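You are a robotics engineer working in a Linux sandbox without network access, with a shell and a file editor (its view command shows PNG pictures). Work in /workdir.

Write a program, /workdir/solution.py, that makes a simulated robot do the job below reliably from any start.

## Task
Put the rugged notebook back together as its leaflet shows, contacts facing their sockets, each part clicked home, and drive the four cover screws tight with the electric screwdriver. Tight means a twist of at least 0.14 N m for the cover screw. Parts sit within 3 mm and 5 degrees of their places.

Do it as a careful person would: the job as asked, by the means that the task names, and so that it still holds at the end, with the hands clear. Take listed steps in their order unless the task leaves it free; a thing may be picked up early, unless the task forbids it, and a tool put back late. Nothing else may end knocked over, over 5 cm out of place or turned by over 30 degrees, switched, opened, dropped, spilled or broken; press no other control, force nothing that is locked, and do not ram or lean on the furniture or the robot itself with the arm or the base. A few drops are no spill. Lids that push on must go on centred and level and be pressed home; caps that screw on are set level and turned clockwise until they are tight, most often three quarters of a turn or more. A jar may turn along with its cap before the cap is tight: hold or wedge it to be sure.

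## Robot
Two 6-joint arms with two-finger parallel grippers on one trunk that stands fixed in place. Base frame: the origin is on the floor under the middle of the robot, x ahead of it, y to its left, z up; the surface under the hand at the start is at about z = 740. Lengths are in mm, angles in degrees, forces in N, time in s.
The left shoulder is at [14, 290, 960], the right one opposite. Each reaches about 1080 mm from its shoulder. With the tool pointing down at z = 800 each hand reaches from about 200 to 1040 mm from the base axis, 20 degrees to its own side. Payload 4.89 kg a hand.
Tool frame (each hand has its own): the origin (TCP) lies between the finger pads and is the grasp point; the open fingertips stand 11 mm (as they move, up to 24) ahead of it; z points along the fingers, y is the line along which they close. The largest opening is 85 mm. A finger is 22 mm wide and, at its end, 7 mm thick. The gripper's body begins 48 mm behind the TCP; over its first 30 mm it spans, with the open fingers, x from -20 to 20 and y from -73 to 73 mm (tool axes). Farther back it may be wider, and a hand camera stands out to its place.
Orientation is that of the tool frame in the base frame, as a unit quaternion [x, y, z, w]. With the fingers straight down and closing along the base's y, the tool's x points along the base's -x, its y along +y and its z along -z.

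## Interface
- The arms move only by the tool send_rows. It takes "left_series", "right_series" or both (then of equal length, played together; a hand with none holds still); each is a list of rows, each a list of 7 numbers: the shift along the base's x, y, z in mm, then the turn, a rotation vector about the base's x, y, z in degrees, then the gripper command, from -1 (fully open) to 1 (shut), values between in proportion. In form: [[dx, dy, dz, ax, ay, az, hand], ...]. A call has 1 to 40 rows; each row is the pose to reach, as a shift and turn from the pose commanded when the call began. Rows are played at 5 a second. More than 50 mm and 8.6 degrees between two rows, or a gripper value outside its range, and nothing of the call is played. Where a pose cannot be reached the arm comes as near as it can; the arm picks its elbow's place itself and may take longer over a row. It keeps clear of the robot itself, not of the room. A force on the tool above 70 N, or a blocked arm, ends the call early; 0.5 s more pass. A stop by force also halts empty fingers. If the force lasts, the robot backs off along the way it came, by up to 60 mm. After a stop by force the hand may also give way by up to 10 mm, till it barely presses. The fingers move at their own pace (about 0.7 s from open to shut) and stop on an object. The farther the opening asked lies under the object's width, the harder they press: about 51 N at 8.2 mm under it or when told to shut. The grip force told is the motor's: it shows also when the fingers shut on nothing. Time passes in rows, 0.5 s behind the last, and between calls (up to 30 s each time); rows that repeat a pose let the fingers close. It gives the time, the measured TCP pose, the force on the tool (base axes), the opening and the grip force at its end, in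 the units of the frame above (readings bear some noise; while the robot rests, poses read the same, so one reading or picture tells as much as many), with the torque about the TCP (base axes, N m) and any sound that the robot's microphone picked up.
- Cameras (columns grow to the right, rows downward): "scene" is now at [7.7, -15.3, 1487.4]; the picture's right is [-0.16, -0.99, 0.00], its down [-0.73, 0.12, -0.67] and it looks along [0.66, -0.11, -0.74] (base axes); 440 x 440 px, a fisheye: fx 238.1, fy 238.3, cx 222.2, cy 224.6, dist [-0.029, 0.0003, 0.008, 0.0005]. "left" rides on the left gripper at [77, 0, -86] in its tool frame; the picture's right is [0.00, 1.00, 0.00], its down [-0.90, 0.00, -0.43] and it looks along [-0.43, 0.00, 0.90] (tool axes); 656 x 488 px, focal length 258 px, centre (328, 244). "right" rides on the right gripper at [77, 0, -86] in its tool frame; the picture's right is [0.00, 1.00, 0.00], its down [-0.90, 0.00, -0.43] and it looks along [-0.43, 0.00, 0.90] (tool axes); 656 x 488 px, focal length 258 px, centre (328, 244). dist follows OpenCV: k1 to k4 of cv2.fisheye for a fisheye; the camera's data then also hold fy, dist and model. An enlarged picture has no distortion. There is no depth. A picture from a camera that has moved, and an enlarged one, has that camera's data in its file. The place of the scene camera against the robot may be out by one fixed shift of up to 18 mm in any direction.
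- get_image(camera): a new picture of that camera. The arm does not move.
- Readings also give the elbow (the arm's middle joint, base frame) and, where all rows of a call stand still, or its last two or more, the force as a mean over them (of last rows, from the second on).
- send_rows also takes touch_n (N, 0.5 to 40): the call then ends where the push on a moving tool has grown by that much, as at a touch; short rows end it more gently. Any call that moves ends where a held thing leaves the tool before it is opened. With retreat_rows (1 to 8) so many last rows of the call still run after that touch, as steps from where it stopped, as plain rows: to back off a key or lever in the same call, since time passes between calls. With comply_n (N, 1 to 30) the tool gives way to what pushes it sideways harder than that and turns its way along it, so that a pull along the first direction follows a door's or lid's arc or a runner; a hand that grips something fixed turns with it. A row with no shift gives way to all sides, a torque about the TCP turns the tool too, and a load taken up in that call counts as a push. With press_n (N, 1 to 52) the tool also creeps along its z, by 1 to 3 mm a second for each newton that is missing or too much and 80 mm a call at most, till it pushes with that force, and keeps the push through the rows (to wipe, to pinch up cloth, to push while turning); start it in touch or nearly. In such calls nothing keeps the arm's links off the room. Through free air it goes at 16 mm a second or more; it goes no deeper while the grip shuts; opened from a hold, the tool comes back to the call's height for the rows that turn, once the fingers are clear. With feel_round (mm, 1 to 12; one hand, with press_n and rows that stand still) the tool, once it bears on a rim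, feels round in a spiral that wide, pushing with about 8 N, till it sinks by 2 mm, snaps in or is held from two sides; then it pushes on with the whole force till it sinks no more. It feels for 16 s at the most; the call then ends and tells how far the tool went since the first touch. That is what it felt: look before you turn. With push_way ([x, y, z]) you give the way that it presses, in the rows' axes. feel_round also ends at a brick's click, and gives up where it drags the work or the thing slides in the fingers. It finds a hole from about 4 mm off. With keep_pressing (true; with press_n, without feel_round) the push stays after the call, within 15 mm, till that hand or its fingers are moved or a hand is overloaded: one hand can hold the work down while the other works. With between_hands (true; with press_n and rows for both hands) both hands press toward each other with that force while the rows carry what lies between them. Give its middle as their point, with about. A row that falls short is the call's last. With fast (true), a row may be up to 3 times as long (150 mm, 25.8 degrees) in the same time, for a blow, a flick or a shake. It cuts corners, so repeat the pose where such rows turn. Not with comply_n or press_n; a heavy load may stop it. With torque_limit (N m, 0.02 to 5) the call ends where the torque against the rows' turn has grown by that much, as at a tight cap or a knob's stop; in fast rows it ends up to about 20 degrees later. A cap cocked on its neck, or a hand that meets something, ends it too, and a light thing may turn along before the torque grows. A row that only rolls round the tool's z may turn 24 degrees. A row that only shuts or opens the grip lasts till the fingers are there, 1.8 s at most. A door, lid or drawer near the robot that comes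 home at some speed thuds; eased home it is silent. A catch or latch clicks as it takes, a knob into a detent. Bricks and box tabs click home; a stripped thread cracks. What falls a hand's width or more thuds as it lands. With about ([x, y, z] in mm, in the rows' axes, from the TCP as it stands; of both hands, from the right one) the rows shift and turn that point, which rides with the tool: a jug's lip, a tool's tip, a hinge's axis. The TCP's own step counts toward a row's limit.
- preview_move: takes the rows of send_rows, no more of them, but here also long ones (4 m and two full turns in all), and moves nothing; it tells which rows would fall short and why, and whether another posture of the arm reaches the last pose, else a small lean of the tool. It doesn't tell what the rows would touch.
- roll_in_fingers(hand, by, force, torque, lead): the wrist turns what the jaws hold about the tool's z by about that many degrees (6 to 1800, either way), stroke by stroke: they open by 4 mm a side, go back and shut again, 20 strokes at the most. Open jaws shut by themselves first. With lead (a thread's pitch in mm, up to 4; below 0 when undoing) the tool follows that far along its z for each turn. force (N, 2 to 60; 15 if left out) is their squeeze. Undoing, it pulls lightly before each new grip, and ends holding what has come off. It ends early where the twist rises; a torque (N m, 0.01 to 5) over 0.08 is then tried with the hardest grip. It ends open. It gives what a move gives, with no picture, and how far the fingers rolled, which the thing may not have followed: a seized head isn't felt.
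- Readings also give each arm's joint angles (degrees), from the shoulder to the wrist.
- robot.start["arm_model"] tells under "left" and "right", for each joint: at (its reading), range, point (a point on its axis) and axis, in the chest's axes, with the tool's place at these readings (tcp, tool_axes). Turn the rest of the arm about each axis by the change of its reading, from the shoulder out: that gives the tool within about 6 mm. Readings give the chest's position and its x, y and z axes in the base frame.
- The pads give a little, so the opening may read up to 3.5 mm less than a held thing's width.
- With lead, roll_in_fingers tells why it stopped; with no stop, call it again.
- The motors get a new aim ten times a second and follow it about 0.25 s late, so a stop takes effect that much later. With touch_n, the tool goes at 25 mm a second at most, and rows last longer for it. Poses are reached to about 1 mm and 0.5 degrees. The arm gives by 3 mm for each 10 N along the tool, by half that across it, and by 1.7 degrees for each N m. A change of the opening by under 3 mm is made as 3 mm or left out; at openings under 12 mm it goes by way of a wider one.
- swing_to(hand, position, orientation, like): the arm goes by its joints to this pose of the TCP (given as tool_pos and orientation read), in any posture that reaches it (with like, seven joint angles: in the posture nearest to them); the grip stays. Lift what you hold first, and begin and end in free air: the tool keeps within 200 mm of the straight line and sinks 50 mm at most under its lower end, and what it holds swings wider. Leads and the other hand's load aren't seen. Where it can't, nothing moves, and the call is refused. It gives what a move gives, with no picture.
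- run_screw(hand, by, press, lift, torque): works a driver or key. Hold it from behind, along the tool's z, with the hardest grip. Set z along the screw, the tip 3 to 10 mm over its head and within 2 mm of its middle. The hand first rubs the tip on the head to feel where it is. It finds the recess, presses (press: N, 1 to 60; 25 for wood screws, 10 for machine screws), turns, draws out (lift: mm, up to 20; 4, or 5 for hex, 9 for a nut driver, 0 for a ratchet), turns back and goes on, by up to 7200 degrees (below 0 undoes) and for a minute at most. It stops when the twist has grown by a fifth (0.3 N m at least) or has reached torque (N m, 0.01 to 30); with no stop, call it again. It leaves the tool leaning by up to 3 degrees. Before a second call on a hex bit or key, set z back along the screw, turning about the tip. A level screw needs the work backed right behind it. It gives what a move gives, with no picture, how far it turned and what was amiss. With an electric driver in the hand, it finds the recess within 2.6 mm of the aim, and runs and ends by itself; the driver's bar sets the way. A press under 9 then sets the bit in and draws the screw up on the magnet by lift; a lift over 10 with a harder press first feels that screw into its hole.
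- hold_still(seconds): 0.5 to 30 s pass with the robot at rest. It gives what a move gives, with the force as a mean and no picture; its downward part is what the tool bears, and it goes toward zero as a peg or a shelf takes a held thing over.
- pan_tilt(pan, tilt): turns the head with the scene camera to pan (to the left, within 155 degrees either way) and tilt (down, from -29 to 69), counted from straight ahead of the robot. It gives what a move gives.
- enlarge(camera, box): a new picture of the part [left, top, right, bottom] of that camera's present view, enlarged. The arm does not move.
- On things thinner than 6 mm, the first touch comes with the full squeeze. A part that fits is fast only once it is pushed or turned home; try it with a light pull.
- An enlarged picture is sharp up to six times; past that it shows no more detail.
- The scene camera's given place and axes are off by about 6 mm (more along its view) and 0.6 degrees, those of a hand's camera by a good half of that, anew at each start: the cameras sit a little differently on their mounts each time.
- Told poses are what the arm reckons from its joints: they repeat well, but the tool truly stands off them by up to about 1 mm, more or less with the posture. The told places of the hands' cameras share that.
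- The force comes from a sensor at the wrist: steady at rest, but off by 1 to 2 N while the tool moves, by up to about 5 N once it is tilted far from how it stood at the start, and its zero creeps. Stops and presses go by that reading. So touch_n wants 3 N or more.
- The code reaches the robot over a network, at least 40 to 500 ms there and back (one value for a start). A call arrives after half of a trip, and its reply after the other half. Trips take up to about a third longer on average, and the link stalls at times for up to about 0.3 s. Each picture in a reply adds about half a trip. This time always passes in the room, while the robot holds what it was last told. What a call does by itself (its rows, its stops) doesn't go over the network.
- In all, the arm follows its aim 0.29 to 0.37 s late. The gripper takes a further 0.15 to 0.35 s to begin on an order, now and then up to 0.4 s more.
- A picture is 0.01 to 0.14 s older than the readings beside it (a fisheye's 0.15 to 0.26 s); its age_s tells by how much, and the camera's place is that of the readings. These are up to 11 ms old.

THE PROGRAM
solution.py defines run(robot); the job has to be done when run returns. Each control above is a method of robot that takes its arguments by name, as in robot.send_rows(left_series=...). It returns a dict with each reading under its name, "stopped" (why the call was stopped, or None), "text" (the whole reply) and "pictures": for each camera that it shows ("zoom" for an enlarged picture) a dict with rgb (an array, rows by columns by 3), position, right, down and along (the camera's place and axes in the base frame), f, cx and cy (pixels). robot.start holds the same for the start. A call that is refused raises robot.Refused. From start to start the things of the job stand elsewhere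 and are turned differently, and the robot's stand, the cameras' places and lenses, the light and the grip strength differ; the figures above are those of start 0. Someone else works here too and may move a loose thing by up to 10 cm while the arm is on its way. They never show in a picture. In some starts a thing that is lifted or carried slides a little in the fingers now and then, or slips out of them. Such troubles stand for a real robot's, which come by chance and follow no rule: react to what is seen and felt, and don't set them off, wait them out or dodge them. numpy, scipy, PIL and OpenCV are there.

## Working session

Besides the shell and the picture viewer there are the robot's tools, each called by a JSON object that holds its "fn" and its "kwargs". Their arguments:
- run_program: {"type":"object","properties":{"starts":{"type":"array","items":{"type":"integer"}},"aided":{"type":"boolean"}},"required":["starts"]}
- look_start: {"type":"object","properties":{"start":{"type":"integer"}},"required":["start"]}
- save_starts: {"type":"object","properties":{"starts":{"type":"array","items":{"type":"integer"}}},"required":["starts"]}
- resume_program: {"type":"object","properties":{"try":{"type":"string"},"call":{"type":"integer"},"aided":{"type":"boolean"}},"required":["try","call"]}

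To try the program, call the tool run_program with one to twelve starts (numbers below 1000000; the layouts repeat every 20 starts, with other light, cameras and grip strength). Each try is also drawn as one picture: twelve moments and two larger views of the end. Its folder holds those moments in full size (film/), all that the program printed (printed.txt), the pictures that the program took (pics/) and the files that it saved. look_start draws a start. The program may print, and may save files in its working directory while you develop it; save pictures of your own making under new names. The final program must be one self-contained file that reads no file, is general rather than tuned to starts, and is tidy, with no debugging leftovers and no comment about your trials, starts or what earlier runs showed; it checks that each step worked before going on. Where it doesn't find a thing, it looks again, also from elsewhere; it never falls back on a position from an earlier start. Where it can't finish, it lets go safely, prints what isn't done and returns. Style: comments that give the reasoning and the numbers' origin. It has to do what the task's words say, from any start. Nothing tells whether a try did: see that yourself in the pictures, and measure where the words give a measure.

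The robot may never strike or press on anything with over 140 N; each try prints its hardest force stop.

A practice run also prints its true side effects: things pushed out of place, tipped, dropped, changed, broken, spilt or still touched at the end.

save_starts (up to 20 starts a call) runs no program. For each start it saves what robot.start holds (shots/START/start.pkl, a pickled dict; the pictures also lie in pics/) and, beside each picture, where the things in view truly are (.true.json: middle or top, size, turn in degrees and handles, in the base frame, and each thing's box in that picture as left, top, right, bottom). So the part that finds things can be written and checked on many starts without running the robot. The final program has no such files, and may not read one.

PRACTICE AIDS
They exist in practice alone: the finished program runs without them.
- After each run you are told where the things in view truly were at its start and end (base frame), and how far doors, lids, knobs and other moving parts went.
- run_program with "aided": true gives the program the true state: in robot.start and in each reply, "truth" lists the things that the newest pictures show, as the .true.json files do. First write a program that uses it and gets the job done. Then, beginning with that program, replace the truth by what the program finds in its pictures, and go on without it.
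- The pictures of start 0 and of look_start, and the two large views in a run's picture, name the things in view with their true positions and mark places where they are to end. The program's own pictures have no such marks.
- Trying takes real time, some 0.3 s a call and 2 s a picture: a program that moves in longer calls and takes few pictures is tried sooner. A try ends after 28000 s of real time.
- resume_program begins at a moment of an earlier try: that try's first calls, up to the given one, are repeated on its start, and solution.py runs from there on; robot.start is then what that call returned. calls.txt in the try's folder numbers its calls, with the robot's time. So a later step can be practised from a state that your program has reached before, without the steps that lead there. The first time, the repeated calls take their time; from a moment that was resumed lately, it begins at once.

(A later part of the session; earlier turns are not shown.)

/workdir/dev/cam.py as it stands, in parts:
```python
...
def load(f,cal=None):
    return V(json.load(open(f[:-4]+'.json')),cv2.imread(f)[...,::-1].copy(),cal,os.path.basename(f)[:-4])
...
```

```bash
cd /workdir; cat dev/src/c_models.py dev/src/d_arm.py
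```

```text
# ----------------------------------------------------------------------------------------------
# The things of the job. Sizes are in mm, measured in close pictures. Each thing's frame has its
# origin in the middle of its underside and, once it is fitted, the same axes as the notebook's.
# ----------------------------------------------------------------------------------------------

TABLE = 740.0    # the height of the table top, from the task

# The notebook lies belly up. Its origin is on the table under the middle of the bay, with y
# toward the optical drive's slot.
DECK = 40.0      # its belly, and the top of the fitted cover
HOLES = [(98, 83), (98, -83), (-98, 83), (-98, -83)]    # the brass nuts that take the screws
NUT_HEIGHT = 37.3
NUT = np.vstack([disc(0, 0, 0, 3.8, YELLOW), disc(0, 0, 0, 1.9, DARK, 12)])
DECK_EDGES = np.vstack([
    rectangle(13.7, 46.1, 122.8, 158.1, 40.4, LIGHT),             # the barcode sticker
    rectangle(-48.1, -13.9, 139.8, 200.3, 40.4, LIGHT),           # the job note
    rectangle(-108.5, 108.5, -93.5, 93.5, 39.3, DARK, 10)])       # the rim of the bay
NOTEBOOK_EDGES = np.vstack([DECK_EDGES] + [disc(x, y, NUT_HEIGHT, 3.8, YELLOW) for x, y in HOLES])

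MEMORY_EDGES = np.vstack([
    rectangle(-33.9, 33.9, -15, 15, 2, GREEN)[23:],               # the board, but for its row of contacts
    line((-31.8, -12.2, 2), (31.8, -12.2, 2), YELLOW, (0, 1, 0)),  # the contacts' inner end
    rectangle(-22.1, 22.1, -5.6, 7.6, 3.5, LIGHT, 2)])            # the label
DISK_EDGES = np.vstack([
    rectangle(-34.2, 34.2, -49.2, 49.2, 7, EITHER, 6),            # the bright metal case
    rectangle(-29.1, 29.1, -35.9, 44.2, 7, LIGHT),                # the label, set back from the plug
    rectangle(1.4, 13.5, 17.4, 38.6, 7, DARK, 2),                 # its logo and barcode, which tell its ends apart
    rectangle(-22, -12, -27, -6.5, 7, DARK),
    block(-1.85, 1.85, -13.6, 13.6, 7, 18.6, BLUE, 2)])           # the tab
BATTERY_EDGES = np.vstack([
    block(-26.9, 26.9, -64.9, 64.9, 0.4, 16.3, DARK, 4),
    rectangle(-27.2, -20.9, 27.9, 50.1, 17.1, YELLOW, 1.5)])      # the contact patch
DRIVE_EDGES = np.vstack([
    rectangle(24.5, 51.4, -49.5, 21.5, 12.3, YELLOW),             # the laser warning
    rectangle(-51.7, -31.6, -32.7, 33.4, 12.3, EITHER, 4),        # the white label
    line((-64, -65.2, 12.3), (64, -65.2, 12.3), EITHER, (0, -1, 0), 6),
    line((-64, -65, 12.3), (-64, 60, 12.3), EITHER, (-1, 0, 0), 6),
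    line((64, -65, 12.3), (64, 60, 12.3), EITHER, (1, 0, 0), 6),
    line((-64, 73, 22.3), (64, 73, 22.3), DARK, (0, 1, 0), 4, FAR_SIDE),    # the black bezel
    line((-64, 73, 0.3), (64, 73, 0.3), DARK, (0, 1, 0), 4, NEAR_SIDE),
    line((-64, 63, 22.3), (64, 63, 22.3), DARK, (0, -1, 0), 4, FAR_SIDE),
    line((-64, 63, 12.3), (64, 63, 12.3), DARK, (0, -1, 0), 4, NEAR_SIDE)])
BEZEL_EDGES = line((-64, 72.5, 22.3), (64, 72.5, 22.3), DARK, (0, 1, 0), 4)    # all that shows of the fitted drive
COVER_EDGES = np.vstack([
    rectangle(-108.1, 108.1, -93.1, 93.1, 3, EITHER, 8),
    rectangle(40.05, 62.45, 40, 70.4, 3, LIGHT, 2),               # the test sticker
    rectangle(-42, -20, -74.8, -21.9, 3, DARK),                   # the two vents
    rectangle(-70, -48, -74.8, -21.9, 3, DARK)] + [disc(x, y, 3, 3.1, EITHER, 8) for x, y in HOLES])
CLOSED_NOTEBOOK_EDGES = np.vstack([DECK_EDGES, placed(COVER_EDGES, shift(z=DECK - 3))])
COVER_HOLE = disc(0, 0, 0, 3.1, DARK)

STAND_EDGES = np.vstack([rectangle(-15, 15, -61, 61, 10, BLUE), rectangle(-15, 15, -61, 61, 0, BLUE, 3, NEAR_SIDE)])
STAND_HOLES = [(0, y, 4) for y in (45, 15, -15, -45)]    # where the screws' tips rest
# A screw's origin is its tip. It is 16 long with a head of 9 by 4, which shows as a grey disc on the stand's blue.
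SCREW_LENGTH = 16.0
SCREW_ON_BLUE = disc(0, 0, 15.5, 4.45, YELLOW, 24)
SCREW_HEAD = disc(0, 0, 0, 4.45, EITHER, 24)

# The driver's origin is the white cross on the end of its handle, with the bit 220 below it.
DRIVER_LENGTH = 220.0
CROSS_ARM = np.vstack([line((1.2, 1.2, 0), (5.1, 1.2, 0), LIGHT, (0, 1, 0), 1.1),
                       line((1.2, -1.2, 0), (5.1, -1.2, 0), LIGHT, (0, -1, 0), 1.1),
                       line((5.1, -1.2, 0), (5.1, 1.2, 0), LIGHT, (1, 0, 0), 1.1)])
DRIVER_EDGES = np.vstack([placed(CROSS_ARM, spin(turn)) for turn in (0, 90, 180, 270)]
                         + [rounded_block((-21, -21, -107.4), (21, 21, 0), 6.25, BLUE, 4)])
BLOCK_HEIGHT, BLOCK_DEPTH = 70.0, 64.0    # the wooden block that it stands in, and how deep
BLOCK_HOLE = disc(0, 0, 0, 4.4, DARK)
BLOCK_EDGES = np.vstack([block(-35, 35, -52.5, 52.5, 0, BLOCK_HEIGHT, YELLOW, 8), placed(BLOCK_HOLE, shift(z=BLOCK_HEIGHT))])


class Thing:
    """`rest` is the height of its origin as it is laid out, `grain` the mm to a pixel that a search for it needs."""

    def __init__(self, name, edges, rest, grain, outline=None):
        self.name, self.edges, self.rest, self.grain = name, edges, rest, grain
        self.outline = edges if outline is None else outline    # the edges to search with, all near one level
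        self.radius = norm(edges[:, :2], axis=1).max()
        self.pose = None    # where it was last seen


class Piece(Thing):
    """A thing to be picked up. `grip` is the hand's pose in its frame, `width` what lies between the
    pads and `opening` what the fingers have room to open to."""

    def __init__(self, name, edges, rest, grain, grip, width, opening, outline=None):
        super().__init__(name, edges, rest, grain, outline)
        self.grip, self.width, self.opening = grip, width, opening


class Part(Piece):
    """A part of the notebook; `seat` is its place in the notebook's frame."""

    def __init__(self, name, edges, rest, grain, grip, width, opening, seat):
        super().__init__(name, edges, rest, grain, grip, width, opening)
        self.seat = pose(seat)


def parts_in_order():
    """The leaflet's steps. The grips leave the fingertips just clear of whatever lies under the pads."""
    return [Part("memory module", MEMORY_EDGES, TABLE + 14, 1.5, shift(z=19.7), 30, 44, (-52, 56.7, 24)),
            Part("hard disk", DISK_EDGES, TABLE, 1.5, shift(z=33) @ spin(90), 4.2, 20, (-50, -30.3, 17)),
            Part("battery", BATTERY_EDGES, TABLE, 2, shift(z=25) @ spin(90), 54, 68, (55.8, 0, 17)),
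            Part("optical drive", DRIVE_EDGES, TABLE + 19.3, 2, shift(0, 68, 37.9), 9.9, 22, (0.3, 172.5, 19.8)),
            Part("base cover", COVER_EDGES, TABLE, 2.5, shift(z=28.5), 12.9, 28, (0, 0, 37))]


def cover_screw():
    """Gripped with the fingertips 1 mm over the stand and the head between the pads' ends."""
    return Piece("screw", SCREW_ON_BLUE, TABLE + 4, 0.5, shift(z=31.2), 8.7, 20)


def screwdriver():
    """Gripped high enough for the hand's camera to see the cross under the palm."""
    top_face = DRIVER_EDGES[(DRIVER_EDGES[:, 2] > -7) & (np.abs(DRIVER_EDGES[:, 5]) < 0.5)]
    return Piece("screwdriver", DRIVER_EDGES, TABLE + BLOCK_HEIGHT - BLOCK_DEPTH + DRIVER_LENGTH, 1.5,
                 shift(z=-26), 42.2, 70, top_face)


# ----------------------------------------------------------------------------------------------
# One arm. Poses are those of the hand's frame: the tool's, turned so that it has the base's
# axes when the fingers point down and close along y. Its camera is then on the robot's side.
# ----------------------------------------------------------------------------------------------

TOOL_TO_HAND = np.diag([-1.0, 1, -1, 1])
OPEN = 85.0
# From robot.start["arm_model"]: the stretched arm, its sideways offset, the wrist's two links and its roll range.
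ARM_LENGTH, ARM_OFFSET, WRIST_LINK, HAND_LENGTH, ROLL_RANGE = 816.9, 133.0, 100.0, 242.0, 175.0
ROW_SHIFT, ROW_TURN = 48.0, 8.3    # just under what a row may hold


class Trouble(Exception):
    """A step has not worked."""


def finger_length(opening):
    """How far the fingertips stand ahead of the TCP; measured by touching a flat top."""
    return np.interp(opening, (0, 10, 20, 30, 40, 62, 85), (23.9, 24.2, 24.2, 23.5, 22.4, 18.4, 11.0))


def raised(frame, height):
    return shift(z=height) @ frame


def zoom_box(pixels, size):
    """The box round these pixels that has the picture's shape, lies inside it and enlarges six times at most."""
    low, high = pixels.min(0), pixels.max(0)
    half = np.clip(max((high - low) / size), 1 / 6, 1) * size / 2
    middle = np.clip((low + high) / 2, half, size - half)
    return [int(round(value)) for value in (*(middle - half), *(middle + half))]


class Arm:
    def __init__(self, robot, side):
        self.robot, self.side, self.sign = robot, side, 1 if side == "left" else -1
        self.shoulder = np.add(robot.start["chest position"], robot.start["arm_model"][side]["point"][0])
        self.opening = OPEN
        self.load = None       # the piece that the fingers hold
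        self.grip = None       # the hand's pose in that piece's frame
        self.origin = None     # the hand's pose when it took the piece
        self.heard = ""        # the replies since the caller last cleared it
        self.offset = np.zeros(3)    # what the told poses are out by; the two arms disagree by a mm or two
        self.read(robot.start)
        self.aim = self.pose   # rows count from the pose last commanded, so that is kept track of
        self.mount = np.eye(4)
        self.lens = View(robot.start["pictures"][side])
        self.camera = inv(self.pose) @ self.lens.told

    def read(self, reply):
        tool = pose(reply[self.side + "_tool_pos"] + self.offset)
        tool[:3, :3] = Rotation.from_quat(reply[self.side + "_orientation"]).as_matrix()
        self.pose = tool @ TOOL_TO_HAND
        self.width, self.force = reply[self.side + "_width"], np.array(reply[self.side + "_wrist_force"])
        self.stopped = reply["stopped"] or ""
        self.heard += reply["text"]

    def call(self, control, **arguments):
        self.read(getattr(self.robot, control)(**arguments))
        # Shut fingers close up when their load goes; 2 mm is under the width of the thinnest one, the disk's tab.
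        if self.load and ("left the tool" in self.stopped or self.width < max(2.0, 0.75 * self.load.width)):
            lost, self.aim = self.load, self.pose
            self.give_up_load()
            raise Trouble(f"the {lost.name} slipped out of the fingers")

    def give_up_load(self):
        """Notes where the load was last, which is where a search for it will begin."""
        if self.load:
            self.load.pose, self.load = self.pose @ inv(self.grip), None

    def correct(self, mount, offset):
        self.mount, self.offset = mount, self.offset + offset
        self.pose, self.aim = pose(offset) @ self.pose, pose(offset) @ self.aim

    # -- What the arm can reach

    def bearing(self, hand):
        """The direction of the upright plane that the arm's long links lie in."""
        x, y, _ = apply(hand, (0, 0, HAND_LENGTH)) - self.shoulder
        return np.degrees(np.arctan2(y, x) + self.sign * np.arcsin(min(1, ARM_OFFSET / np.hypot(x, y))))

    def roll(self, hand):
        return wrap(yaw_of(hand) - self.bearing(hand))

    def spare_reach(self, hand):
        across = spin(self.bearing(hand))[:3, 1]
        forearm_end = (apply(hand, (0, 0, HAND_LENGTH)) + self.sign * ARM_OFFSET * across
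                       - WRIST_LINK * unit(np.cross(across, hand[:3, 2])))
        return ARM_LENGTH - norm(forearm_end - self.shoulder)

    def within_reach(self, hand, pivot, spare=10.0):
        """The pose, leant toward the shoulder about `pivot` by as little as brings it into reach."""
        axis = unit(np.cross(np.subtract(pivot, self.shoulder), (0, 0, 1)))
        for angle in np.arange(0, 40, 0.25):
            leant = pose(pivot, angle * axis) @ pose(np.negative(pivot)) @ hand
            if self.spare_reach(leant) >= spare:
                return leant
        raise Trouble("it lies out of reach")

    # -- Moving

    def path(self, start, goal, step=ROW_SHIFT, turn=ROW_TURN):
        """The poses along a straight line. The hand turns the way round that keeps its roll in range."""
        first, last = (np.concatenate([end[:3, 3], lean_and_yaw(end)[0], [self.bearing(end) + self.roll(end)]])
                       for end in (start, goal))
        way = last - first
        count = int(max(norm(way[:3]) / step, 1.03 * norm(way[3:]) / turn)) + 1
        return [pose(row[:3], row[3:6]) @ spin(row[6]) for row in np.linspace(first, last, count + 1)[1:]]

    def play(self, poses, **options):
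        """Sends the poses as rows, 40 to a call and well short of half a turn. Tells if all were played."""
        while poses:
            rows = [[*(each[:3, 3] - self.aim[:3, 3]), *rotation_vector(each @ inv(self.aim)),
                     1 - 2 * self.opening / OPEN] for each in poses[:40]]
            rows = list(itertools.takewhile(lambda row: norm(row[3:6]) < 150, rows))
            self.call("send_rows", **{self.side + "_series": np.round(rows, 3).tolist()}, **options)
            if self.stopped:
                self.aim = self.pose
                return False
            self.aim, poses = poses[len(rows) - 1], poses[len(rows):]
        return True

    def go(self, goal, step=None, settle=0):
        """A move through free air, at half speed with a load. `settle` rows let it come fully to rest."""
        pace = 0.6 if self.load else 1.0
        for _ in range(3):
            if not self.play(self.path(self.aim, goal, step or pace * ROW_SHIFT, pace * ROW_TURN) + [goal] * settle):
                raise Trouble("the arm was stopped on its way")
            if norm(self.pose[:3, 3] - goal[:3, 3]) < (1.5 if settle else 4.0):
                return
            self.aim = self.pose
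        raise Trouble("the arm does not get where it is sent")

    def feel(self, start, goal, force=4.0, step=2.0):
        """Goes to `start` and creeps on to `goal`. Tells whether it touched something on the way."""
        self.go(start, settle=1)
        self.aim = self.pose    # so that the first row takes out what the arm is still off by
        return not self.play([start] + self.path(start, goal, step, 1.0) + [goal], touch_n=force)

    def press(self, force, **options):
        """Pushes on for 1.6 s. This leaves the commanded pose deep in the work: `back_off` has to follow."""
        self.play([self.aim] * 8, press_n=force, **options)

    def back_off(self, way=(0, 0, 1)):
        """One long row, longer than the 25 mm that the arm gives under the hardest press."""
        self.play([pose(np.multiply(way, 45.0)) @ self.aim] * 2)
        self.aim = self.pose

    def set_fingers(self, opening):
        self.give_up_load()
        self.opening = opening
        self.play([self.aim] * 4)

    def grasp(self, piece, grip):
        """Comes down round the piece, shuts the fingers and checks that they have met a thing of its width."""
        hand = piece.pose @ grip
        if self.feel(hand @ shift(z=15), hand):
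            if (inv(hand) @ self.pose)[2, 3] > 6:
                raise Trouble(f"the fingers came down on something beside the {piece.name}")
            # Fingertips that meet the top that the piece lies on need room to grow longer as they shut.
            self.go(self.pose @ shift(z=finger_length(piece.width) - finger_length(piece.opening) + 0.6))
        self.set_fingers(0.0)
        if abs(self.width - piece.width) > max(1.5, 0.06 * piece.width):
            self.set_fingers(piece.opening)
            raise Trouble(f"the fingers did not close on the {piece.name}")
        self.load, self.origin, self.heard = piece, self.pose, ""
        self.grip = inv(piece.pose) @ self.pose
        self.grip[:3, 3] -= self.grip[:3, 1] * ((self.grip[:3, 3] - grip[:3, 3]) @ self.grip[:3, 1])    # the pads centre it

    # -- Looking

    def look(self, points, margin=6):
        """A picture from the hand's camera, enlarged onto the given points."""
        pixels = self.lens.pixels(apply(inv(self.pose @ self.camera @ self.mount), points))
        box = zoom_box(np.vstack([pixels - margin, pixels + margin]), np.array(self.lens.image.shape[1::-1]))
        return View(self.robot.enlarge(camera=self.side, box=box)["pictures"]["zoom"], self.mount, self.offset)

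    def clear_of_fingers(self, edges):
        """Those edge points, given in the hand's frame, that the gripping fingers do not hide from the camera."""
        eye, hidden = self.camera[:3, 3], False
        for x in (-12, 0, 12):
            share = (x - eye[0]) / np.maximum(edges[:, :1] - eye[0], 1e-3)
            _, y, z = (eye + share * (edges[:, :3] - eye)).T
            up, out = z + finger_length(self.load.width), np.abs(y) - self.load.width / 2
            hidden = hidden | (share[:, 0] < 1.02) & (up > -1) & (out > -1) & (out < 16 + up / 2)
        return edges[~hidden]

    def see_grip(self):
        """Corrects the grip by what the camera shows, since things slide in the fingers.

        Returns the share of the load's edges that were met.
        """
        edges = placed(self.load.edges, inv(self.grip))
        view = self.look(apply(self.pose, edges[:, :3]), margin=20)
        edges, fits = self.clear_of_fingers(edges), []
        for along, slide, swing in itertools.product((0, 6, -6), (0, 4, 8), (0, 5, -5)):
            fits.append(fit([view], edges, self.pose @ pose((along, 0, -slide), (0, swing, 0)), HELD))
            if fits[-1].score > SURE:
                break
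        found = best(fits)
        self.grip = self.grip @ inv(found.pose) @ self.pose
        return found.score

    def viewpoint(self, target, height, yaw=0.0, lean=0.0, off=8.0):
        """The hand's pose with its camera `height` over the target, which it sees `off` degrees toward the fingers.

        The picture is clear of the fingers from -18 to 34 degrees, so 8 is the middle of that.
        """
        eye = shift(-height * np.tan(np.radians(off)), 0, height) @ pose(-self.camera[:3, 3])
        return self.within_reach(pose(target, (0, -lean, 0)) @ spin(yaw) @ eye, target)
```

```bash
cd /workdir; cat dev/src/e_bench.py
```

```text
# ----------------------------------------------------------------------------------------------
# The bench: finding things on it and getting about over it
# ----------------------------------------------------------------------------------------------

# The TCP's height on the way. It keeps fingertips and loads over the notebook's feet, 50 above the table,
# and is no higher, so that whatever slips does not fall far.
WAY_HEIGHT = TABLE + 92
# The hand as balls (x, y, z, radius): fingers, both knuckles, body and camera.
HAND_BALLS = np.array([(0, 0, 0, 25), (0, 45, 55, 30), (0, -45, 55, 30), (0, 0, 110, 45), (-77, 0, 86, 30)])
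HANDLE_RADIUS = 27.0
# The part of the table that the arms reach, in squares that one enlarged picture resolves.
TILES, TILE_HALF = [(x, y) for x in (450, 780) for y in (165, -165, 495, -495)], 170


def flat_on_table(frame):
    return pose((frame[0, 3], frame[1, 3], TABLE), (0, 0, yaw_of(frame)))


def gap(first, second, radius):
    """How far a point on the rim of a thing moves from one of its poses to the other, at the most."""
    between = inv(first) @ second
    return norm(between[:3, 3]) + radius * np.radians(norm(rotation_vector(between)))


class Bench:
    def __init__(self, robot):
        self.robot = robot
        self.arms = [Arm(robot, "left"), Arm(robot, "right")]
        self.notebook = Thing("notebook", NOTEBOOK_EDGES, TABLE, 3)
        self.driver = screwdriver()
        self.upright = None                # the top of the standing driver, the one tall thing among the work
        self.scene_offset = np.zeros(3)    # what the scene camera's told place is out by
        self.tiles = []

    # -- Getting about

    def clearance(self, hand):
        """The gap between the hand and the standing driver."""
        if self.upright is None:
            return np.inf
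        offsets = apply(hand, HAND_BALLS[:, :3]) - self.upright
        offsets[:, 2] = np.maximum(offsets[:, 2], 0)
        return min(norm(offsets, axis=1) - HAND_BALLS[:, 3]) - HANDLE_RADIUS

    def move(self, arm, goal, opening=None, height=WAY_HEIGHT):
        """Up to the way's height, across and down; round the robot's side of the driver where that is in the way.

        The fingers go to the new `opening` only once they are up.
        """
        first, last = (arm.within_reach(raised(end, height - end[2, 3]), end[:3, 3], 2) if end[2, 3] < height else end
                       for end in (arm.aim, goal))
        route = [first, last]
        if min(map(self.clearance, arm.path(first, last, 15))) < min(20, *map(self.clearance, route)) - 1:
            lane = self.upright[0] - 150
            route[1:1] = [moved_to(end, (min(end[0, 3], lane), end[1, 3], end[2, 3])) for end in route]
        for point in route:
            if not np.allclose(point, arm.aim) and not np.allclose(point, goal):
                arm.go(point)
            arm.opening = arm.opening if opening is None else opening
        arm.go(goal, settle=1)

    def park(self, arm):
        """Out to its own side, clear of the work, of the other arm and of the scene camera's view."""
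        place = shift(430, arm.sign * 560, TABLE + 310)
        if norm(arm.aim[:3, 3] - place[:3, 3]) > 10:
            self.move(arm, place)

    def travel(self, arm, goal, opening=None, height=WAY_HEIGHT):
        self.park(self.arms[arm is self.arms[0]])
        self.move(arm, goal, opening, height)

    def arm_for(self, point):
        """The arm that is at work already, if it reaches the point with ease, else the nearer one."""
        return min(self.arms, key=lambda arm: max(750, norm(point - arm.shoulder)) + 0.01 * norm(point - arm.aim[:3, 3]))

    def choose(self, grip, places, turns=(0, 180)):
        """The arm and the variant of the grip that leave most room at each of the thing's `places`.

        The grip may be turned about the fingers, or leant in the plane of the pads where a straight one
        is out of reach. Else the camera is best on the robot's side, away from the leaflet's stand.
        """
        def merit(arm, turn, lean):
            hands = [place @ grip @ spin(turn) @ pose(turn=(0, lean, 0)) for place in places]
            reach = min(min(arm.spare_reach(hand), ROLL_RANGE - abs(arm.roll(hand))) for hand in hands)
            room = min(map(self.clearance, hands))
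            return (20 * min(reach, 3) + min(room, 20) - 2 * abs(lean) - 0.05 * abs(yaw_of(hands[0]))
                    + 0.005 * arm.sign * sum(hand[1, 3] for hand in hands))

        arm, turn, lean = max(itertools.product(self.arms, turns, range(-12, 13)), key=lambda option: merit(*option))
        return arm, grip @ spin(turn) @ pose(turn=(0, lean, 0))

    # -- Finding things

    def survey(self):
        """Enlarged pictures of the whole table from the scene camera, with the arms out of the way."""
        for arm in self.arms:
            self.park(arm)
        scene = self.robot.get_image(camera="scene")["pictures"]["scene"]
        axes, size = np.array([scene["right"], scene["down"], scene["along"]]), np.array(scene["rgb"].shape[1::-1])
        self.tiles = []
        for tile in TILES:
            corners = square(tile, TILE_HALF + 70, TABLE) + square(tile, TILE_HALF - 40, self.driver.rest + 20)
            rays = (np.array(corners) - scene["position"]) @ axes.T
            angles = np.arctan2(norm(rays[:, :2], axis=1), rays[:, 2])    # a fisheye draws angles, near enough
            pixels = (scene["cx"], scene["cy"]) + scene["f"] * angles[:, None] * unit(rays[:, :2])
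            self.tiles.append(self.robot.enlarge(camera="scene", box=zoom_box(pixels, size))["pictures"]["zoom"])

    def seen_in_survey(self, thing, slack=LEVEL):
        """The likeliest few poses of the thing in the last survey."""
        fits = [search(View(picture, offset=self.scene_offset), thing, tile, TILE_HALF, thing.rest, slack)
                for picture, tile in zip(self.tiles, TILES)]
        fits.sort(key=lambda found: -found.merit)
        return [found.pose for found in fits[:3] if found.merit > 0.45]

    def calibrate(self, arm, first):
        """Finds the notebook and how the arm's camera really sits on its mount, from the four nuts.

        Turning the hand tells an offset of the camera from one of the notebook; changes of height
        and lean tell a tilt of the camera from an offset. The first arm says where the notebook
        is, and the second one's readings are shifted to agree.
        """
        nuts, sightings = [(x, y, NUT_HEIGHT) for x, y in HOLES], []
        for yaw, lean, height in ((0, 0, 270), (80, 0, 250), (0, 25, 260), (-80, 0, 250), (0, 0, 200)):
            places = apply(self.notebook.pose, nuts)
            self.travel(arm, arm.viewpoint(places.mean(0), height, yaw, lean), OPEN)
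            if first and not sightings:
                view = arm.look(apply(self.notebook.pose, NOTEBOOK_EDGES[:, :3]), margin=45)
                found = search(view, self.notebook, places.mean(0), 60, TABLE, AFLOAT)
                if found.merit < FOUND:
                    raise Trouble("the notebook is not where it seemed to be")
                self.notebook.pose, places = flat_on_table(found.pose), apply(found.pose, nuts)
            view = arm.look(places, margin=35)
            for nut, place in zip(nuts, places):
                found = best(fit([view], NUT, guess, (5, 5, 3, 0.01, 0.01, 0.01), 1)
                             for guess in candidates(view, NUT, place, 15, place[2], 0.6, [0], 2))
                if found.score > 0.5 and found.seen == 1:
                    sightings.append((view, nut, view.project(found.position)))

        def misses(values):
            notebook, mount = self.notebook.pose @ pose(values[:3], values[3:6]), pose(values[6:9], values[9:])
            # A nut is seen to 0.3 mm from 250 mm off. The notebook lies flat; a camera is out by some mm and 0.5 degrees.
            return np.concatenate([(view.pixels(apply(inv(view.told @ mount) @ notebook, nut)) - pixel)
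                                   * 250 / view.focal / 0.3 for view, nut, pixel in sightings]
                                  + [values / (20, 20, 0.7, 0.1, 0.1, 5, 5, 5, 8, 0.5, 0.5, 0.5)])

        result = least_squares(misses, np.zeros(12), loss="soft_l1")
        if len(sightings) < 12 or np.median(np.abs(result.fun)) > 1:
            raise Trouble("the notebook's nuts do not show clearly")
        seen = self.notebook.pose @ pose(result.x[:3], result.x[3:6])
        if first:
            self.notebook.pose = flat_on_table(seen)
        arm.correct(pose(result.x[6:9], result.x[9:]), (self.notebook.pose - seen)[:3, 3])

    def get_bearings(self):
        """Finds the notebook and the driver from afar, then calibrates the cameras on the notebook."""
        self.robot.pan_tilt(pan=0, tilt=50)
        self.survey()
        notebooks, drivers = (self.seen_in_survey(thing, AFLOAT) for thing in (self.notebook, self.driver))
        if not notebooks or not drivers:
            raise Trouble("the notebook or the screwdriver is not in sight")
        self.notebook.pose = flat_on_table(notebooks[0])
        self.upright = np.array([*drivers[0][:2, 3], self.driver.rest])
        for arm in self.arms[::-1]:
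            self.calibrate(arm, arm is self.arms[1])
        error = (self.notebook.pose - notebooks[0])[:3, 3]
        self.scene_offset, self.driver.pose = self.scene_offset + error, pose(error) @ drivers[0]
        self.locate(self.driver)
        self.upright = self.driver.pose[:3, 3]

    def examine(self, thing, point, heights):
        """Looks for the thing from right above `point`: close by, then as far off as it may have been moved."""
        for _ in range(3):
            arm = self.arm_for(point)
            hand = arm.viewpoint(point, 170 + thing.radius, off=15)
            while self.clearance(hand) < 15:
                hand = arm.within_reach(shift(-10, 0, 10) @ hand, point)
            self.travel(arm, hand, OPEN)
            tried = []
            for half, z in itertools.product((35, 140), heights):
                if z == heights[0]:
                    view = arm.look(square(point, half + thing.radius, z))
                tried.append((settle_pose([view], thing, search(view, thing, point, half, z).pose), view))
                if tried[-1][0].merit > SURE:
                    break
            found, view = max(tried, key=lambda each: each[0].merit)
            if found.merit < 0.5:
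                return None
            moved, point = norm(found.position[:2] - point[:2]), found.position
            if moved < 50:
                thing.pose = found.pose
                return view if found.merit > FOUND else None
        return None

    def places_to_look(self, thing):
        if thing.pose is not None:
            yield thing.pose[:3, 3]
        yield from (guess[:3, 3] for guess in self.seen_in_survey(thing))
        self.survey()
        yield from (guess[:3, 3] for guess in self.seen_in_survey(thing))
        yield from (np.array([x, y, thing.rest]) for x in (420, 620, 800) for y in range(500, -501, -250))

    def locate(self, thing, heights=()):
        """Sets the thing's pose and returns the picture that shows it. `heights` are others that it may lie on."""
        for point in self.places_to_look(thing):
            view = self.examine(thing, np.array([point[0], point[1], thing.rest]), sorted({thing.rest, *heights}, key=lambda z: z != thing.rest))
            if view:
                return view
        raise Trouble(f"the {thing.name} is nowhere to be seen")

    def find_notebook(self):
        """Looks for the notebook anew. The calibrated pose is the finer one, and is kept if it still holds."""
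        known = self.notebook.pose
        self.locate(self.notebook)
        seen = flat_on_table(self.notebook.pose)
        self.notebook.pose = known if gap(known, seen, 100) < 2.5 else seen

    def see_notebook(self, arm):
        """The notebook's pose as seen from where the hand stands, which takes out the arm's own error there.

        If it has been moved, its new pose is noted and None is returned. The fingers and their load
        may hide up to two thirds of its edges, so it is the better fit that counts, not the score.
        """
        known, yaw = self.notebook.pose, yaw_of(self.notebook.pose)
        view = arm.look(apply(known, self.notebook.edges[:, :3]), margin=25)
        here = fit([view], self.notebook.edges, known, (0.5, 0.5, 0.1, 0.02, 0.02, 0.1), 1.5)
        there = search(view, self.notebook, known[:3, 3], 110, TABLE, yaws=(yaw - 15, yaw + 15))
        if max(here.merit, there.merit) < 0.25:
            raise Trouble("the notebook is no longer where it was")
        if there.merit < here.merit + 0.06 or gap(known, there.pose, 100) < 2.5:
            return here.pose
        self.notebook.pose = flat_on_table(there.pose)
        return None
```

```bash
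cd /workdir; cat dev/src/f_job.py
```

```text
# ----------------------------------------------------------------------------------------------
# The job
# ----------------------------------------------------------------------------------------------

TRIES = 8
RIM = -99.0          # the middle of the bay's rim on the side away from the slot, in the notebook's frame
SCREW_SET = 33.4     # the height in that frame at which a screw's tip meets its thread
HEAD_LOOSE, HEAD_TIGHT = 48.0, 44.0    # and those of its head's top before and after driving


class Job(Bench):
    def __init__(self, robot):
        super().__init__(robot)
        self.parts = parts_in_order()
        self.screw = cover_screw()
        self.stand = Thing("screw stand", STAND_EDGES, TABLE, 2)
        self.block = Thing("tool block", BLOCK_EDGES, TABLE, 2)
        self.tight = []

    def steps(self):
        """The job's steps in their order, each with the words for it."""
        yield "finding the notebook and the screwdriver", self.get_bearings, ()
        for part in self.parts:
            yield f"fitting the {part.name}", self.slide_in if part.edges is DRIVE_EDGES else self.lay_in, (part,)
        for number, hole in enumerate(HOLES, 1):
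            yield f"setting screw {number} in its hole", self.set_screw, (hole,)
        yield "driving the screws and putting the screwdriver back", self.drive_screws, ()

    # -- The parts

    def pick(self, part):
        """Finds the part and grips it; returns the arm."""
        seat = self.notebook.pose @ part.seat
        overview = self.locate(part, (TABLE, seat[2, 3], TABLE + 28, TABLE + DECK))
        arm, grip = self.choose(part.grip, [part.pose, seat])
        self.travel(arm, arm.within_reach(raised(part.pose @ grip, 45), part.pose[:3, 3], 2), part.opening)
        # A last look, in case it was moved meanwhile; with the first one it gives the pose in depth too.
        view = arm.look(apply(part.pose, part.edges[:, :3]), margin=15)
        found = settle_pose([overview, view], part, part.pose)
        if fit([view], part.edges, found.pose, np.full(6, 0.3), 1).score < 0.4:
            raise Trouble(f"the {part.name} no longer lies where it was seen")
        part.pose = found.pose
        arm.grasp(part, grip)
        return arm

    def click_home(self, arm, **options):
        """Presses ever harder until the catch is heard; catches take up to 45 N."""
        for force in (25, 38, 52):
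            if "snap" not in arm.heard:
                arm.press(force, **options)
        return "snap" in arm.heard

    def check_seated(self, arm, part, edges):
        """Looks at the part from above; it has to lie within the task's 3 mm and 5 degrees of its place."""
        self.travel(arm, arm.viewpoint(apply(self.notebook.pose, part.seat[:3, 3]), 230), OPEN)
        self.see_notebook(arm)
        seat = self.notebook.pose @ part.seat
        found = fit([arm.look(apply(seat, part.edges[:, :3]), margin=15)], edges, seat, (2, 2, 1, 1, 1, 2))
        if found.score < 0.5 or gap(seat, found.pose, 0) > 3 or norm(rotation_vector(inv(seat) @ found.pose)) > 5:
            raise Trouble(f"the {part.name} does not lie in its place")

    def lower_into_seat(self, arm, part):
        for _ in range(4):
            hand = self.notebook.pose @ part.seat @ arm.grip
            self.travel(arm, raised(hand, max(WAY_HEIGHT - hand[2, 3], 20)))
            if arm.see_grip() < 0.5:
                raise Trouble(f"the {part.name} sits askew in the fingers")
            notebook = self.see_notebook(arm)
            if notebook is None:
                continue
            hand = notebook @ part.seat @ arm.grip
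            arm.feel(raised(hand, 14), raised(hand, -4))
            # A light push that gives way sideways lets the guides' bevels centre it.
            arm.press(12, comply_n=2)
            if arm.pose[2, 3] - hand[2, 3] < 3:
                return
            arm.back_off()
        raise Trouble(f"the {part.name} does not go down into its place")

    def lay_in(self, part):
        """Lowers a part into the bay and presses it home."""
        arm = self.pick(part)
        if part.edges is COVER_EDGES:    # turning on the way would swing a corner into the tool block
            self.move(arm, moved_to(self.notebook.pose @ arm.grip, (*arm.aim[:2, 3], WAY_HEIGHT)))
        self.lower_into_seat(arm, part)
        clicked, hand = self.click_home(arm, comply_n=3), self.notebook.pose @ part.seat @ arm.grip
        arm.set_fingers(min(part.opening, part.width + 10))
        arm.back_off()
        if not clicked:
            # A grip may slide under the push; fingertips cannot. They go astride a tab or handle, else shut.
            arm.opening = part.opening if part.width < 20 else 0.0
            arm.go(raised(hand, 35), settle=3)
            arm.feel(raised(hand, 25), raised(hand, -6))
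            clicked = self.click_home(arm)
            arm.back_off()
        self.check_seated(arm, part, part.edges)
        if not clicked:
            raise Trouble(f"the {part.name} did not click")
        if part.edges is COVER_EDGES:
            self.notebook.edges = self.notebook.outline = CLOSED_NOTEBOOK_EDGES

    def out_of_slot(self, part):
        """How far the drive stands out of its place, if it lies in line with the slot."""
        if part.pose is not None:
            x, y, z = (inv(self.notebook.pose @ part.seat) @ part.pose)[:3, 3]
            if abs(x) < 5 and abs(z) < 10 and y > -5:
                return y
        return np.inf

    def enter_slot(self, part):
        """Slides the drive in by its bezel. It stops 22 mm short, while a finger has room behind the bezel."""
        arm, seat = self.pick(part), self.notebook.pose @ part.seat
        out = self.out_of_slot(part)
        if out > 127:    # its nose is outside the slot: square it up 10 mm before that, clear of its foam pad
            out = 138
            ready = seat @ shift(0, out, 8) @ arm.grip
            arm.go(raised(arm.aim, max(8, ready[2, 3] - arm.aim[2, 3])), step=10)
            arm.go(ready, step=15, settle=1)
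        if arm.see_grip() < 0.5:
            raise Trouble(f"the {part.name} sits askew in the fingers")
        if arm.feel(seat @ shift(y=out) @ arm.grip, seat @ shift(y=22) @ arm.grip, force=10, step=4):
            arm.go(seat @ shift(y=138) @ arm.grip, step=8)
            raise Trouble(f"the {part.name} caught in the slot")
        arm.set_fingers(part.opening)
        arm.go(raised(arm.aim, 33))

    def slide_in(self, part):
        """Puts the drive into its slot and pushes it home with the shut fingers."""
        if self.out_of_slot(part) > 95:    # any deeper, the slot carries it
            self.enter_slot(part)
        seat, inward = self.notebook.pose @ part.seat, -self.notebook.pose[:3, 1]
        arm, helper = self.arms if inward[1] < 0 else self.arms[::-1]
        # The bezel's face is at y = 73 and the shut fingers are 12 thick there; x = -6 keeps them off the eject button.
        home = seat @ shift(-6, 73 + 12, 28.5)
        self.travel(arm, home @ shift(0, self.out_of_slot(part) + 15, 44), 0.0)
        arm.set_fingers(0.0)
        arm.go(raised(arm.aim, -44), step=15)
        # The notebook slides at about 25 N, less than the catch may take, so the other hand holds it down.
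        rim = self.notebook.pose @ shift(0, RIM, DECK + finger_length(0))
        self.move(helper, raised(rim, 20), 0.0)
        helper.feel(raised(rim, 6), raised(rim, -6))
        helper.press(35, keep_pressing=True)
        arm.heard = ""
        arm.feel(arm.aim, home @ shift(y=-6), force=10, step=3)
        clicked = self.click_home(arm, push_way=inward.tolist())
        part.pose = seat @ shift(y=max(0, (inv(home) @ arm.pose)[1, 3]))
        arm.back_off(-inward)
        helper.back_off()
        self.check_seated(arm, part, BEZEL_EDGES)
        if not clicked:
            raise Trouble(f"the {part.name} did not click")

    # -- The screws

    def screw_in_hole(self, arm, hole, height):
        """Whether a screw's head shows at that height over the hole."""
        head = self.notebook.pose @ shift(*hole, height)
        found = fit([arm.look(square(head[:3, 3], 12, head[2, 3]))], SCREW_HEAD, head, SPOT, 1.5)
        return found.score > FOUND

    def take_screw(self):
        """Takes a screw from the stand by its head; returns the arm."""
        view = self.locate(self.stand)
        found = best(fit([view], SCREW_ON_BLUE, pose(apply(self.stand.pose, each)), SPOT, 1.5) for each in STAND_HOLES)
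        if found.score < FOUND:
            raise Trouble("there is no screw on the stand")
        arm, grip = self.choose(self.screw.grip, [found.pose], (0, 90, -90))
        self.travel(arm, arm.within_reach(raised(found.pose @ grip, 35), found.position, 2), self.screw.opening)
        found = fit([arm.look(square(found.position, 12, TABLE + SCREW_LENGTH))], SCREW_ON_BLUE, found.pose, SPOT, 1.5)
        if found.score < 0.5:
            raise Trouble("the screw no longer stands where it was seen")
        self.screw.pose = pose(found.position, (0, 0, yaw_of(grip)))    # it is round: let its frame face the hand's way
        arm.grasp(self.screw, spin(-yaw_of(grip)) @ grip)
        arm.go(raised(arm.aim, 16), step=6)
        return arm

    def set_screw(self, hole):
        """Stands a screw in the hole, with the fingers, since the bit is not magnetic."""
        arm = self.take_screw()
        hand = self.notebook.pose @ shift(*hole, SCREW_SET) @ arm.grip
        self.travel(arm, raised(hand, WAY_HEIGHT - hand[2, 3]))
        mouth = self.notebook.pose @ shift(*hole, DECK)
        found = fit([arm.look(square(mouth[:3, 3], 12, mouth[2, 3]))], COVER_HOLE, mouth, SPOT, 2.5)
        if found.score < 0.7:
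            raise Trouble("the screw's hole does not show")
        hand = found.pose @ shift(z=SCREW_SET - DECK) @ arm.grip
        arm.feel(raised(hand, 12), raised(hand, -4), force=3, step=1)
        if abs(arm.pose[2, 3] - hand[2, 3]) > 1.8:
            arm.press(8, feel_round=4)
        arm.set_fingers(self.screw.opening)
        arm.back_off()
        if not self.screw_in_hole(arm, hole, HEAD_LOOSE):
            raise Trouble("the screw does not stand in its hole")

    # -- The screwdriver

    def way_out(self, arm, mouth, yaw):
        """The hand's poses from the driver standing in its block to its tip 16 mm over it.

        At the end of the arm's reach the driver tips a little about the hole's mouth, as the loose fit allows.
        """
        standing = pose(mouth, (0, 0, yaw)) @ shift(z=DRIVER_LENGTH - BLOCK_DEPTH)
        return [arm.within_reach(standing @ shift(z=lift) @ arm.grip, mouth, 1) for lift in np.arange(0, BLOCK_DEPTH + 17, 4)]

    def take_driver(self):
        driver = self.driver
        overview = self.locate(driver)
        self.upright = None
        arm, grip = self.choose(driver.grip, [driver.pose], (0, 90, 180, 270))
        self.upright = driver.pose[:3, 3]
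        above = arm.within_reach(raised(driver.pose @ grip, 60), self.upright, 2)
        self.travel(arm, above, driver.opening, above[2, 3])
        view = arm.look(apply(driver.pose, DRIVER_EDGES[:, :3]), margin=15)
        found = fit([overview, view], DRIVER_EDGES, driver.pose, (3, 3, 0.5, 1, 1, 3))
        if found.score < FOUND:
            raise Trouble("the screwdriver no longer stands where it was seen")
        driver.pose, mouth = found.pose, apply(found.pose, (0, 0, BLOCK_DEPTH - DRIVER_LENGTH))
        self.block.pose = pose((*mouth[:2], TABLE), (0, 0, yaw_of(found.pose)))
        arm.grasp(driver, grip)
        self.upright = None
        arm.see_grip()
        if not arm.play(self.way_out(arm, mouth, yaw_of(found.pose))):
            raise Trouble("the screwdriver sticks in its block")
        return arm

    def over(self, arm, place, height):
        """The hand's pose that holds the driver upright, its tip `height` over `place`, its camera toward the robot."""
        return pose(place, (0, 0, -yaw_of(arm.grip))) @ shift(z=DRIVER_LENGTH + height) @ arm.grip

    def drive_screws(self):
        arm = self.take_driver()
        for hole in HOLES:
            for _ in range(3):
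                if hole in self.tight:
                    break
                head = apply(self.notebook.pose, (*hole, HEAD_LOOSE))
                self.move(arm, arm.within_reach(self.over(arm, head, 35), head, 2))
                arm.see_grip()
                arm.go(self.over(arm, head, 6), step=15, settle=2)
                arm.call("run_screw", hand=arm.side, by=7200, press=12, lift=4)
                tip = apply(arm.pose @ inv(arm.grip), (0, 0, -DRIVER_LENGTH))
                if "twist has grown" in arm.stopped and tip[2] < TABLE + HEAD_TIGHT:
                    self.tight.append(hole)
                arm.aim = arm.pose
                arm.back_off()
        self.put_driver_back(arm)
        if len(self.tight) < len(HOLES):
            raise Trouble("a screw is not tight")

    def put_driver_back(self, arm):
        mouth, yaw = apply(self.block.pose, (0, 0, BLOCK_HEIGHT)), yaw_of(self.block.pose)
        aside = mouth + (-60, arm.sign * 90, 0)
        tip = apply(arm.pose @ inv(arm.grip), (0, 0, -DRIVER_LENGTH))
        if tip[2] < mouth[2] + 8:    # straight up first, out of whatever the bit is in
            arm.go(arm.within_reach(raised(arm.aim, mouth[2] + 16 - tip[2]), tip, 1), step=10)
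        self.move(arm, arm.within_reach(self.over(arm, aside, 16), aside, 2))
        view = arm.look(square(mouth, 110, mouth[2]))
        found = search(view, self.block, mouth, 40, TABLE)
        if found.merit > 0.5:
            mouth = fit([view], BLOCK_HOLE, found.pose @ shift(z=BLOCK_HEIGHT), SPOT).position
        arm.go(self.way_out(arm, mouth, yaw)[-1], settle=1)
        arm.see_grip()
        way = self.way_out(arm, mouth, yaw)[::-1]
        arm.go(way[0], settle=1)
        arm.play(way, touch_n=6)
        if arm.pose[2, 3] - way[-1][2, 3] > 8:    # the bit has met the hole's rim
            arm.press(9, feel_round=4)
            arm.play([raised(arm.aim, 4)] * 2)
            arm.aim = arm.pose
            arm.play(arm.path(arm.aim, moved_to(arm.aim, (*arm.aim[:2, 3], way[-1][2, 3])), 4), touch_n=9)
        if arm.pose[2, 3] - way[-1][2, 3] > 8:
            raise Trouble("the screwdriver does not go into its block")
        arm.set_fingers(self.driver.opening)
        arm.go(arm.within_reach(raised(arm.aim, 60), arm.aim[:3, 3], 2))
        self.upright = self.driver.pose[:3, 3]

    # -- After trouble

    def put_back(self):
        """Sets down whatever a hand still holds where it was taken from."""
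        for arm in self.arms:
            piece = arm.load
            if piece is self.driver:
                self.put_driver_back(arm)
            elif piece:
                self.move(arm, raised(arm.origin, 25))
                arm.feel(arm.aim, raised(arm.origin, -3), force=6)
                arm.set_fingers(piece.opening)

    def attempt(self, words, step, arguments):
        """Tries a step until it has worked. A new try starts with empty hands and a fresh look at the notebook."""
        for number in range(TRIES):
            try:
                if number and step != self.get_bearings:
                    self.put_back()
                    self.find_notebook()
                step(*arguments)
                return True
            except (Trouble, self.robot.Refused) as trouble:
                print(f"Trouble in {words}: {trouble}.")
        return False

    def withdraw(self):
        """Leaves the hands empty and clear of the work."""
        for action, arguments in [(self.put_back, ())] + [(self.park, (arm,)) for arm in self.arms]:
            try:
                action(*arguments)
            except (Trouble, self.robot.Refused) as trouble:
                print(f"Trouble in withdrawing: {trouble}.")


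def run(robot):
    job = Job(robot)
    left_to_do = list(itertools.dropwhile(lambda step: job.attempt(*step), job.steps()))
    job.withdraw()
    print(f"Not done: {'; '.join(step[0] for step in left_to_do)}." if left_to_do else "The notebook is back together.")
```

```bash
cd /workdir; cat dev/st.py dev/rv.py; python3 dev/st.py 033 | cut -c1-700; ls runs | tail -15; python3 -c "
import pickle
s=pickle.load(open('shots/0/start.pkl','rb'))
import pprint
pprint.pprint(s['arm_model'],width=200)
"
```

```text
import sys,glob,re
for d in sorted(glob.glob(f'/workdir/runs/{sys.argv[1]}_start*'),key=lambda d:int(d.split('start')[1])):
    try: L=open(d+'/log.txt').read().split('\n')
    except: continue
    step=0; ev=[]; sn=[]
    for l in L:
        if l.startswith('====='): step=int(l.split()[1])
        if l.startswith('#'): n=l.split()[0]
        if l.startswith('!!!!!') and 'back together' not in l: ev.append(f'{step}{n}:'+l.split(': ',1)[-1][:60])
        m=re.search(r'true_grip .* s([\d.]+) d (.*)',l)
        if m:
            v=[float(x) for x in m.group(2).split()]
            if max(map(abs,v[:3]))>2.5 or max(map(abs,v[3:]))>2.2 or float(m.group(1))<.65: ev.append(f'{step}{n}:grip s{m.group(1)} {v}')
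        if 'feel_round' in l: ev.append(f'{step}{n}:feel_round z{l.split("[")[1].split()[2]}')
        if 'its limit' in l: ev.append(f'{step}{n}:LIMIT')
        if 'see_notebook' in l and '-> None' in l: ev.append(f'{step}{n}:nb moved')
        if 'Traceback' in l: ev.append('CRASH')
        if 'snap' in l: sn.append((re.search(r"_n': ([\d.]+)",l) or [0,'?'])[1])
    print(d.split('start')[1],[l for l in L if l.startswith('END')][0][:9] if any(l.startswith('END') for l in L) else 'running','/'.join(sn),' | '.join(ev))
exec(open('/workdir/dev/dv.py').read())
import re
for f in sorted(glob.glob('/workdir/dev/src/[d-z]_*.py')): exec(compile(open(f).read(),f,'exec'))
def T6(v):
    v=[float(x) for x in (v.split() if isinstance(v,str) else v)]; return pose(v[:3],(v[3],v[4],0))@spin(v[5])
class Run:
    def __init__(s,name):
        s.d='/workdir/runs/'+name; s.L=open(s.d+'/log.txt').read().split('\n')
        st=sorted(glob.glob(s.d+'/state*.pkl'),key=lambda f:int(re.findall(r'state(\d+)',f)[0]))
        s.st=pickle.load(open(st[-1],'rb')); s.mount=dict(zip(('left','right'),s.st['mounts'])); s.off=dict(zip(('left','right'),s.st.get('offsets',[(0,0,0)]*2))); s.N=s.st['things']['notebook']
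        s.calls={int(l.split()[0][1:]):(i,l) for i,l in enumerate(s.L) if l.startswith('#')}
        fs=sorted([f for f in glob.glob(s.d+'/pics/*.png') if not os.path.basename(f).startswith('000')],key=lambda f:int(os.path.basename(f).split('_')[0]))
        ns=[n for n,(i,l) in s.calls.items() if l.split()[2] in('enlarge','get_image')]
        s.files=dict(zip(ns[::-1],fs[::-1]))
    def view(s,n):
        h=s.calls[n][1].split()[3]; f=s.files[n]
        return View(loadpic(f),s.mount.get(h,np.eye(4)),s.off.get(h,(0,0,0)))
    def hand(s,n):
        h=s.calls[n][1].split()[3][0]
        for k in range(n,0,-1):
            l=s.calls[k][1]
            if l.split()[2]==h: return T6(re.search(r' \[([-\d. ]+)\] F',l).group(1))
    def before(s,pat):
        "call numbers of the last picture before each line that matches"
        out=[];n=None;step=None
        for l in s.L:
            if l.startswith('====='): step=int(l.split()[1])
            if l.startswith('#') and ' enlarge ' in l: n=int(l.split()[0][1:])
            if re.search(pat,l) and (not out or out[-1][0]!=n): out.append((n,step,l))
        return out
PARTS=parts_in_order()
def flip(im): return im[::-1,::-1].copy()
1 END t 570 38/52/38/25/38 
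2 END t 655 52/52/38/25/38 
5 END t 574 52/38/12/38/38 5#164:nb moved | 8#220:feel_round z803.8
6 END t 458 38/38/38/38/38 5#167:nb moved | 9#241:the screw does not stand in its hole. | 9#246:there is no screw on the stand. | 9#251:there is no screw on the stand. | 9#256:there is no screw on the stand. | 9#261:there is no screw on the stand. | 9#266:there is no screw on the stand. | 9#271:there is no screw on the stand. | 9#276:there is no screw on the stand. | 9#277:setting screw 4 in its hole; driving the screws and putting 
10 END t 695 52/25/25/38/38 2#73:grip s0.88 [-0.8, -0.3, -3.2, -0.4, -0.9, -0.1] | 3#94:the battery slipped out of the fingers. | 3#111:grip s0.88 [0.0, -0.7, -6.3, 0.4, -0.5, 0.1] | 5#179:nb moved | 6#197:feel_round z803.7 | 7#219:the screw does not stand in its hole. | 7#234:the screw's hole does not show. | 7#255:the screw's hole does not show. | 7#276:the screw's hole does not show. | 7#278:the screw slipped out of the fingers. | 7#294:the screw's hole does not show. | 7#315:the screw's hole does not show. | 7#336:the screw's hole does not show. | 7#343:setting screw 2 in its hole; setting screw 3 in its hole; se
11 END t 587  1#49:the fingers did not close on the memory module. | 1#64:the fingers did not close on the memory module. | 1#79:the fingers did not close on the memory module. | 1#94:the fingers did not close on the memory module. | 1#109:the fingers did not close on the memory module. | 1#185:the memory module is nowhere to be seen. | 1#257:the memory module is nowhere to be seen. | 1#332:the memory module is nowhere to be seen. | 1#333:fitting the memory module; fitting the hard disk; fitting th
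13 END t 588 52/38/38/10/38 
15 END t 660 38/25/38/38/38 2#72:grip s0.89 [-0.4, -0.1, -4.8, 0.1, -0.2, -0.0] | 3#94:grip s0.93 [0.8, -0.2, -5.1, 0.0, -0.4, -0.2] | 7#198:feel_round z804.0 | 10#271:grip s0.93 [0.6, 0.4, -3.2, -0.0, -0.1, -0.3] | 10#274:the arm does not get where it is sent.
17 END t 572 52/38/38/38/38 
19 END t 565 52/25/38/25/38 8#222:feel_round z803.9
23 END t 592 38/52/38/38/25 2#67:the hard disk no longer lies where it was seen. | 3#110:grip s0.72 [3.0, 0.2, -9.2, 0.1, 0.2, 0.1] | 10#281:grip s0.94 [-0.3, 0.2, -3.8, -0.2, 0.2, -0.1] | 10#291:feel_round z943.6
43 END t 551 38/38/38/10/38 
031_start9
032_start0
032_start3
033_start1
033_start10
033_start11
033_start13
033_start15
033_start17
033_start19
033_start2
033_start23
033_start43
033_start5
033_start6
{'left': {'at': [19.29, 18.02, 0.0, 87.64, 105.72, 89.82, 19.24],
          'axis': [[0.0, 0.0, -1.0], [0.3303, 0.9439, 0.0], [0.0, 0.0, 0.0], [0.3303, 0.9439, 0.0], [-0.3303, -0.9439, 0.0], [0.9439, -0.3303, 0.0011], [0.0, 0.0033, 1.0]],
          'point': [[60.0, 420.0, 0.0], [14.4, 289.7, 0.0], [14.4, 289.7, 0.0], [181.8, 370.0, 404.1], [538.1, 245.3, 298.3], [496.1, 125.4, 298.3], [590.5, 92.1, 198.5]],
          'range': [[-170.0, 170.0], [-95.0, 112.0], [0.0, 0.0], [2.0, 164.0], [-66.0, 273.0], [-170.0, 170.0], [-175.0, 175.0]],
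          'slides': [False, False, False, False, False, False, False],
          'tcp': [590.5, 91.6, 56.4],
          'tool_axes': [[-1.0, 0.0007, 0.0], [0.0007, 1.0, -0.0033], [0.0, -0.0033, -1.0]]},
 'right': {'at': [-13.37, 2.21, 0.0, 111.02, 113.14, 90.06, -13.44],
           'axis': [[0.0, 0.0, 1.0], [0.2313, 0.9729, 0.0], [0.0, 0.0, 0.0], [0.2313, 0.9729, 0.0], [-0.2313, -0.9729, 0.0], [-0.9729, 0.2313, 0.0017], [-0.0018, -0.0006, -1.0]],
           'point': [[60.0, -420.0, 0.0], [91.9, -285.7, 0.0], [91.9, -285.7, 0.0], [77.6, -417.0, 424.7], [428.0, -500.3, 270.0], [457.4, -376.7, 270.0], [554.5, -399.9, 169.9]],
           'range': [[-170.0, 170.0], [-95.0, 112.0], [0.0, 0.0], [2.0, 164.0], [-66.0, 273.0], [-170.0, 170.0], [-175.0, 175.0]],
           'slides': [False, False, False, False, False, False, False],
           'tcp': [554.3, -400.0, 27.8],
           'tool_axes': [[-1.0, -0.0012, 0.0018], [-0.0012, 1.0, -0.0006], [-0.0018, -0.0006, -1.0]]}}
```

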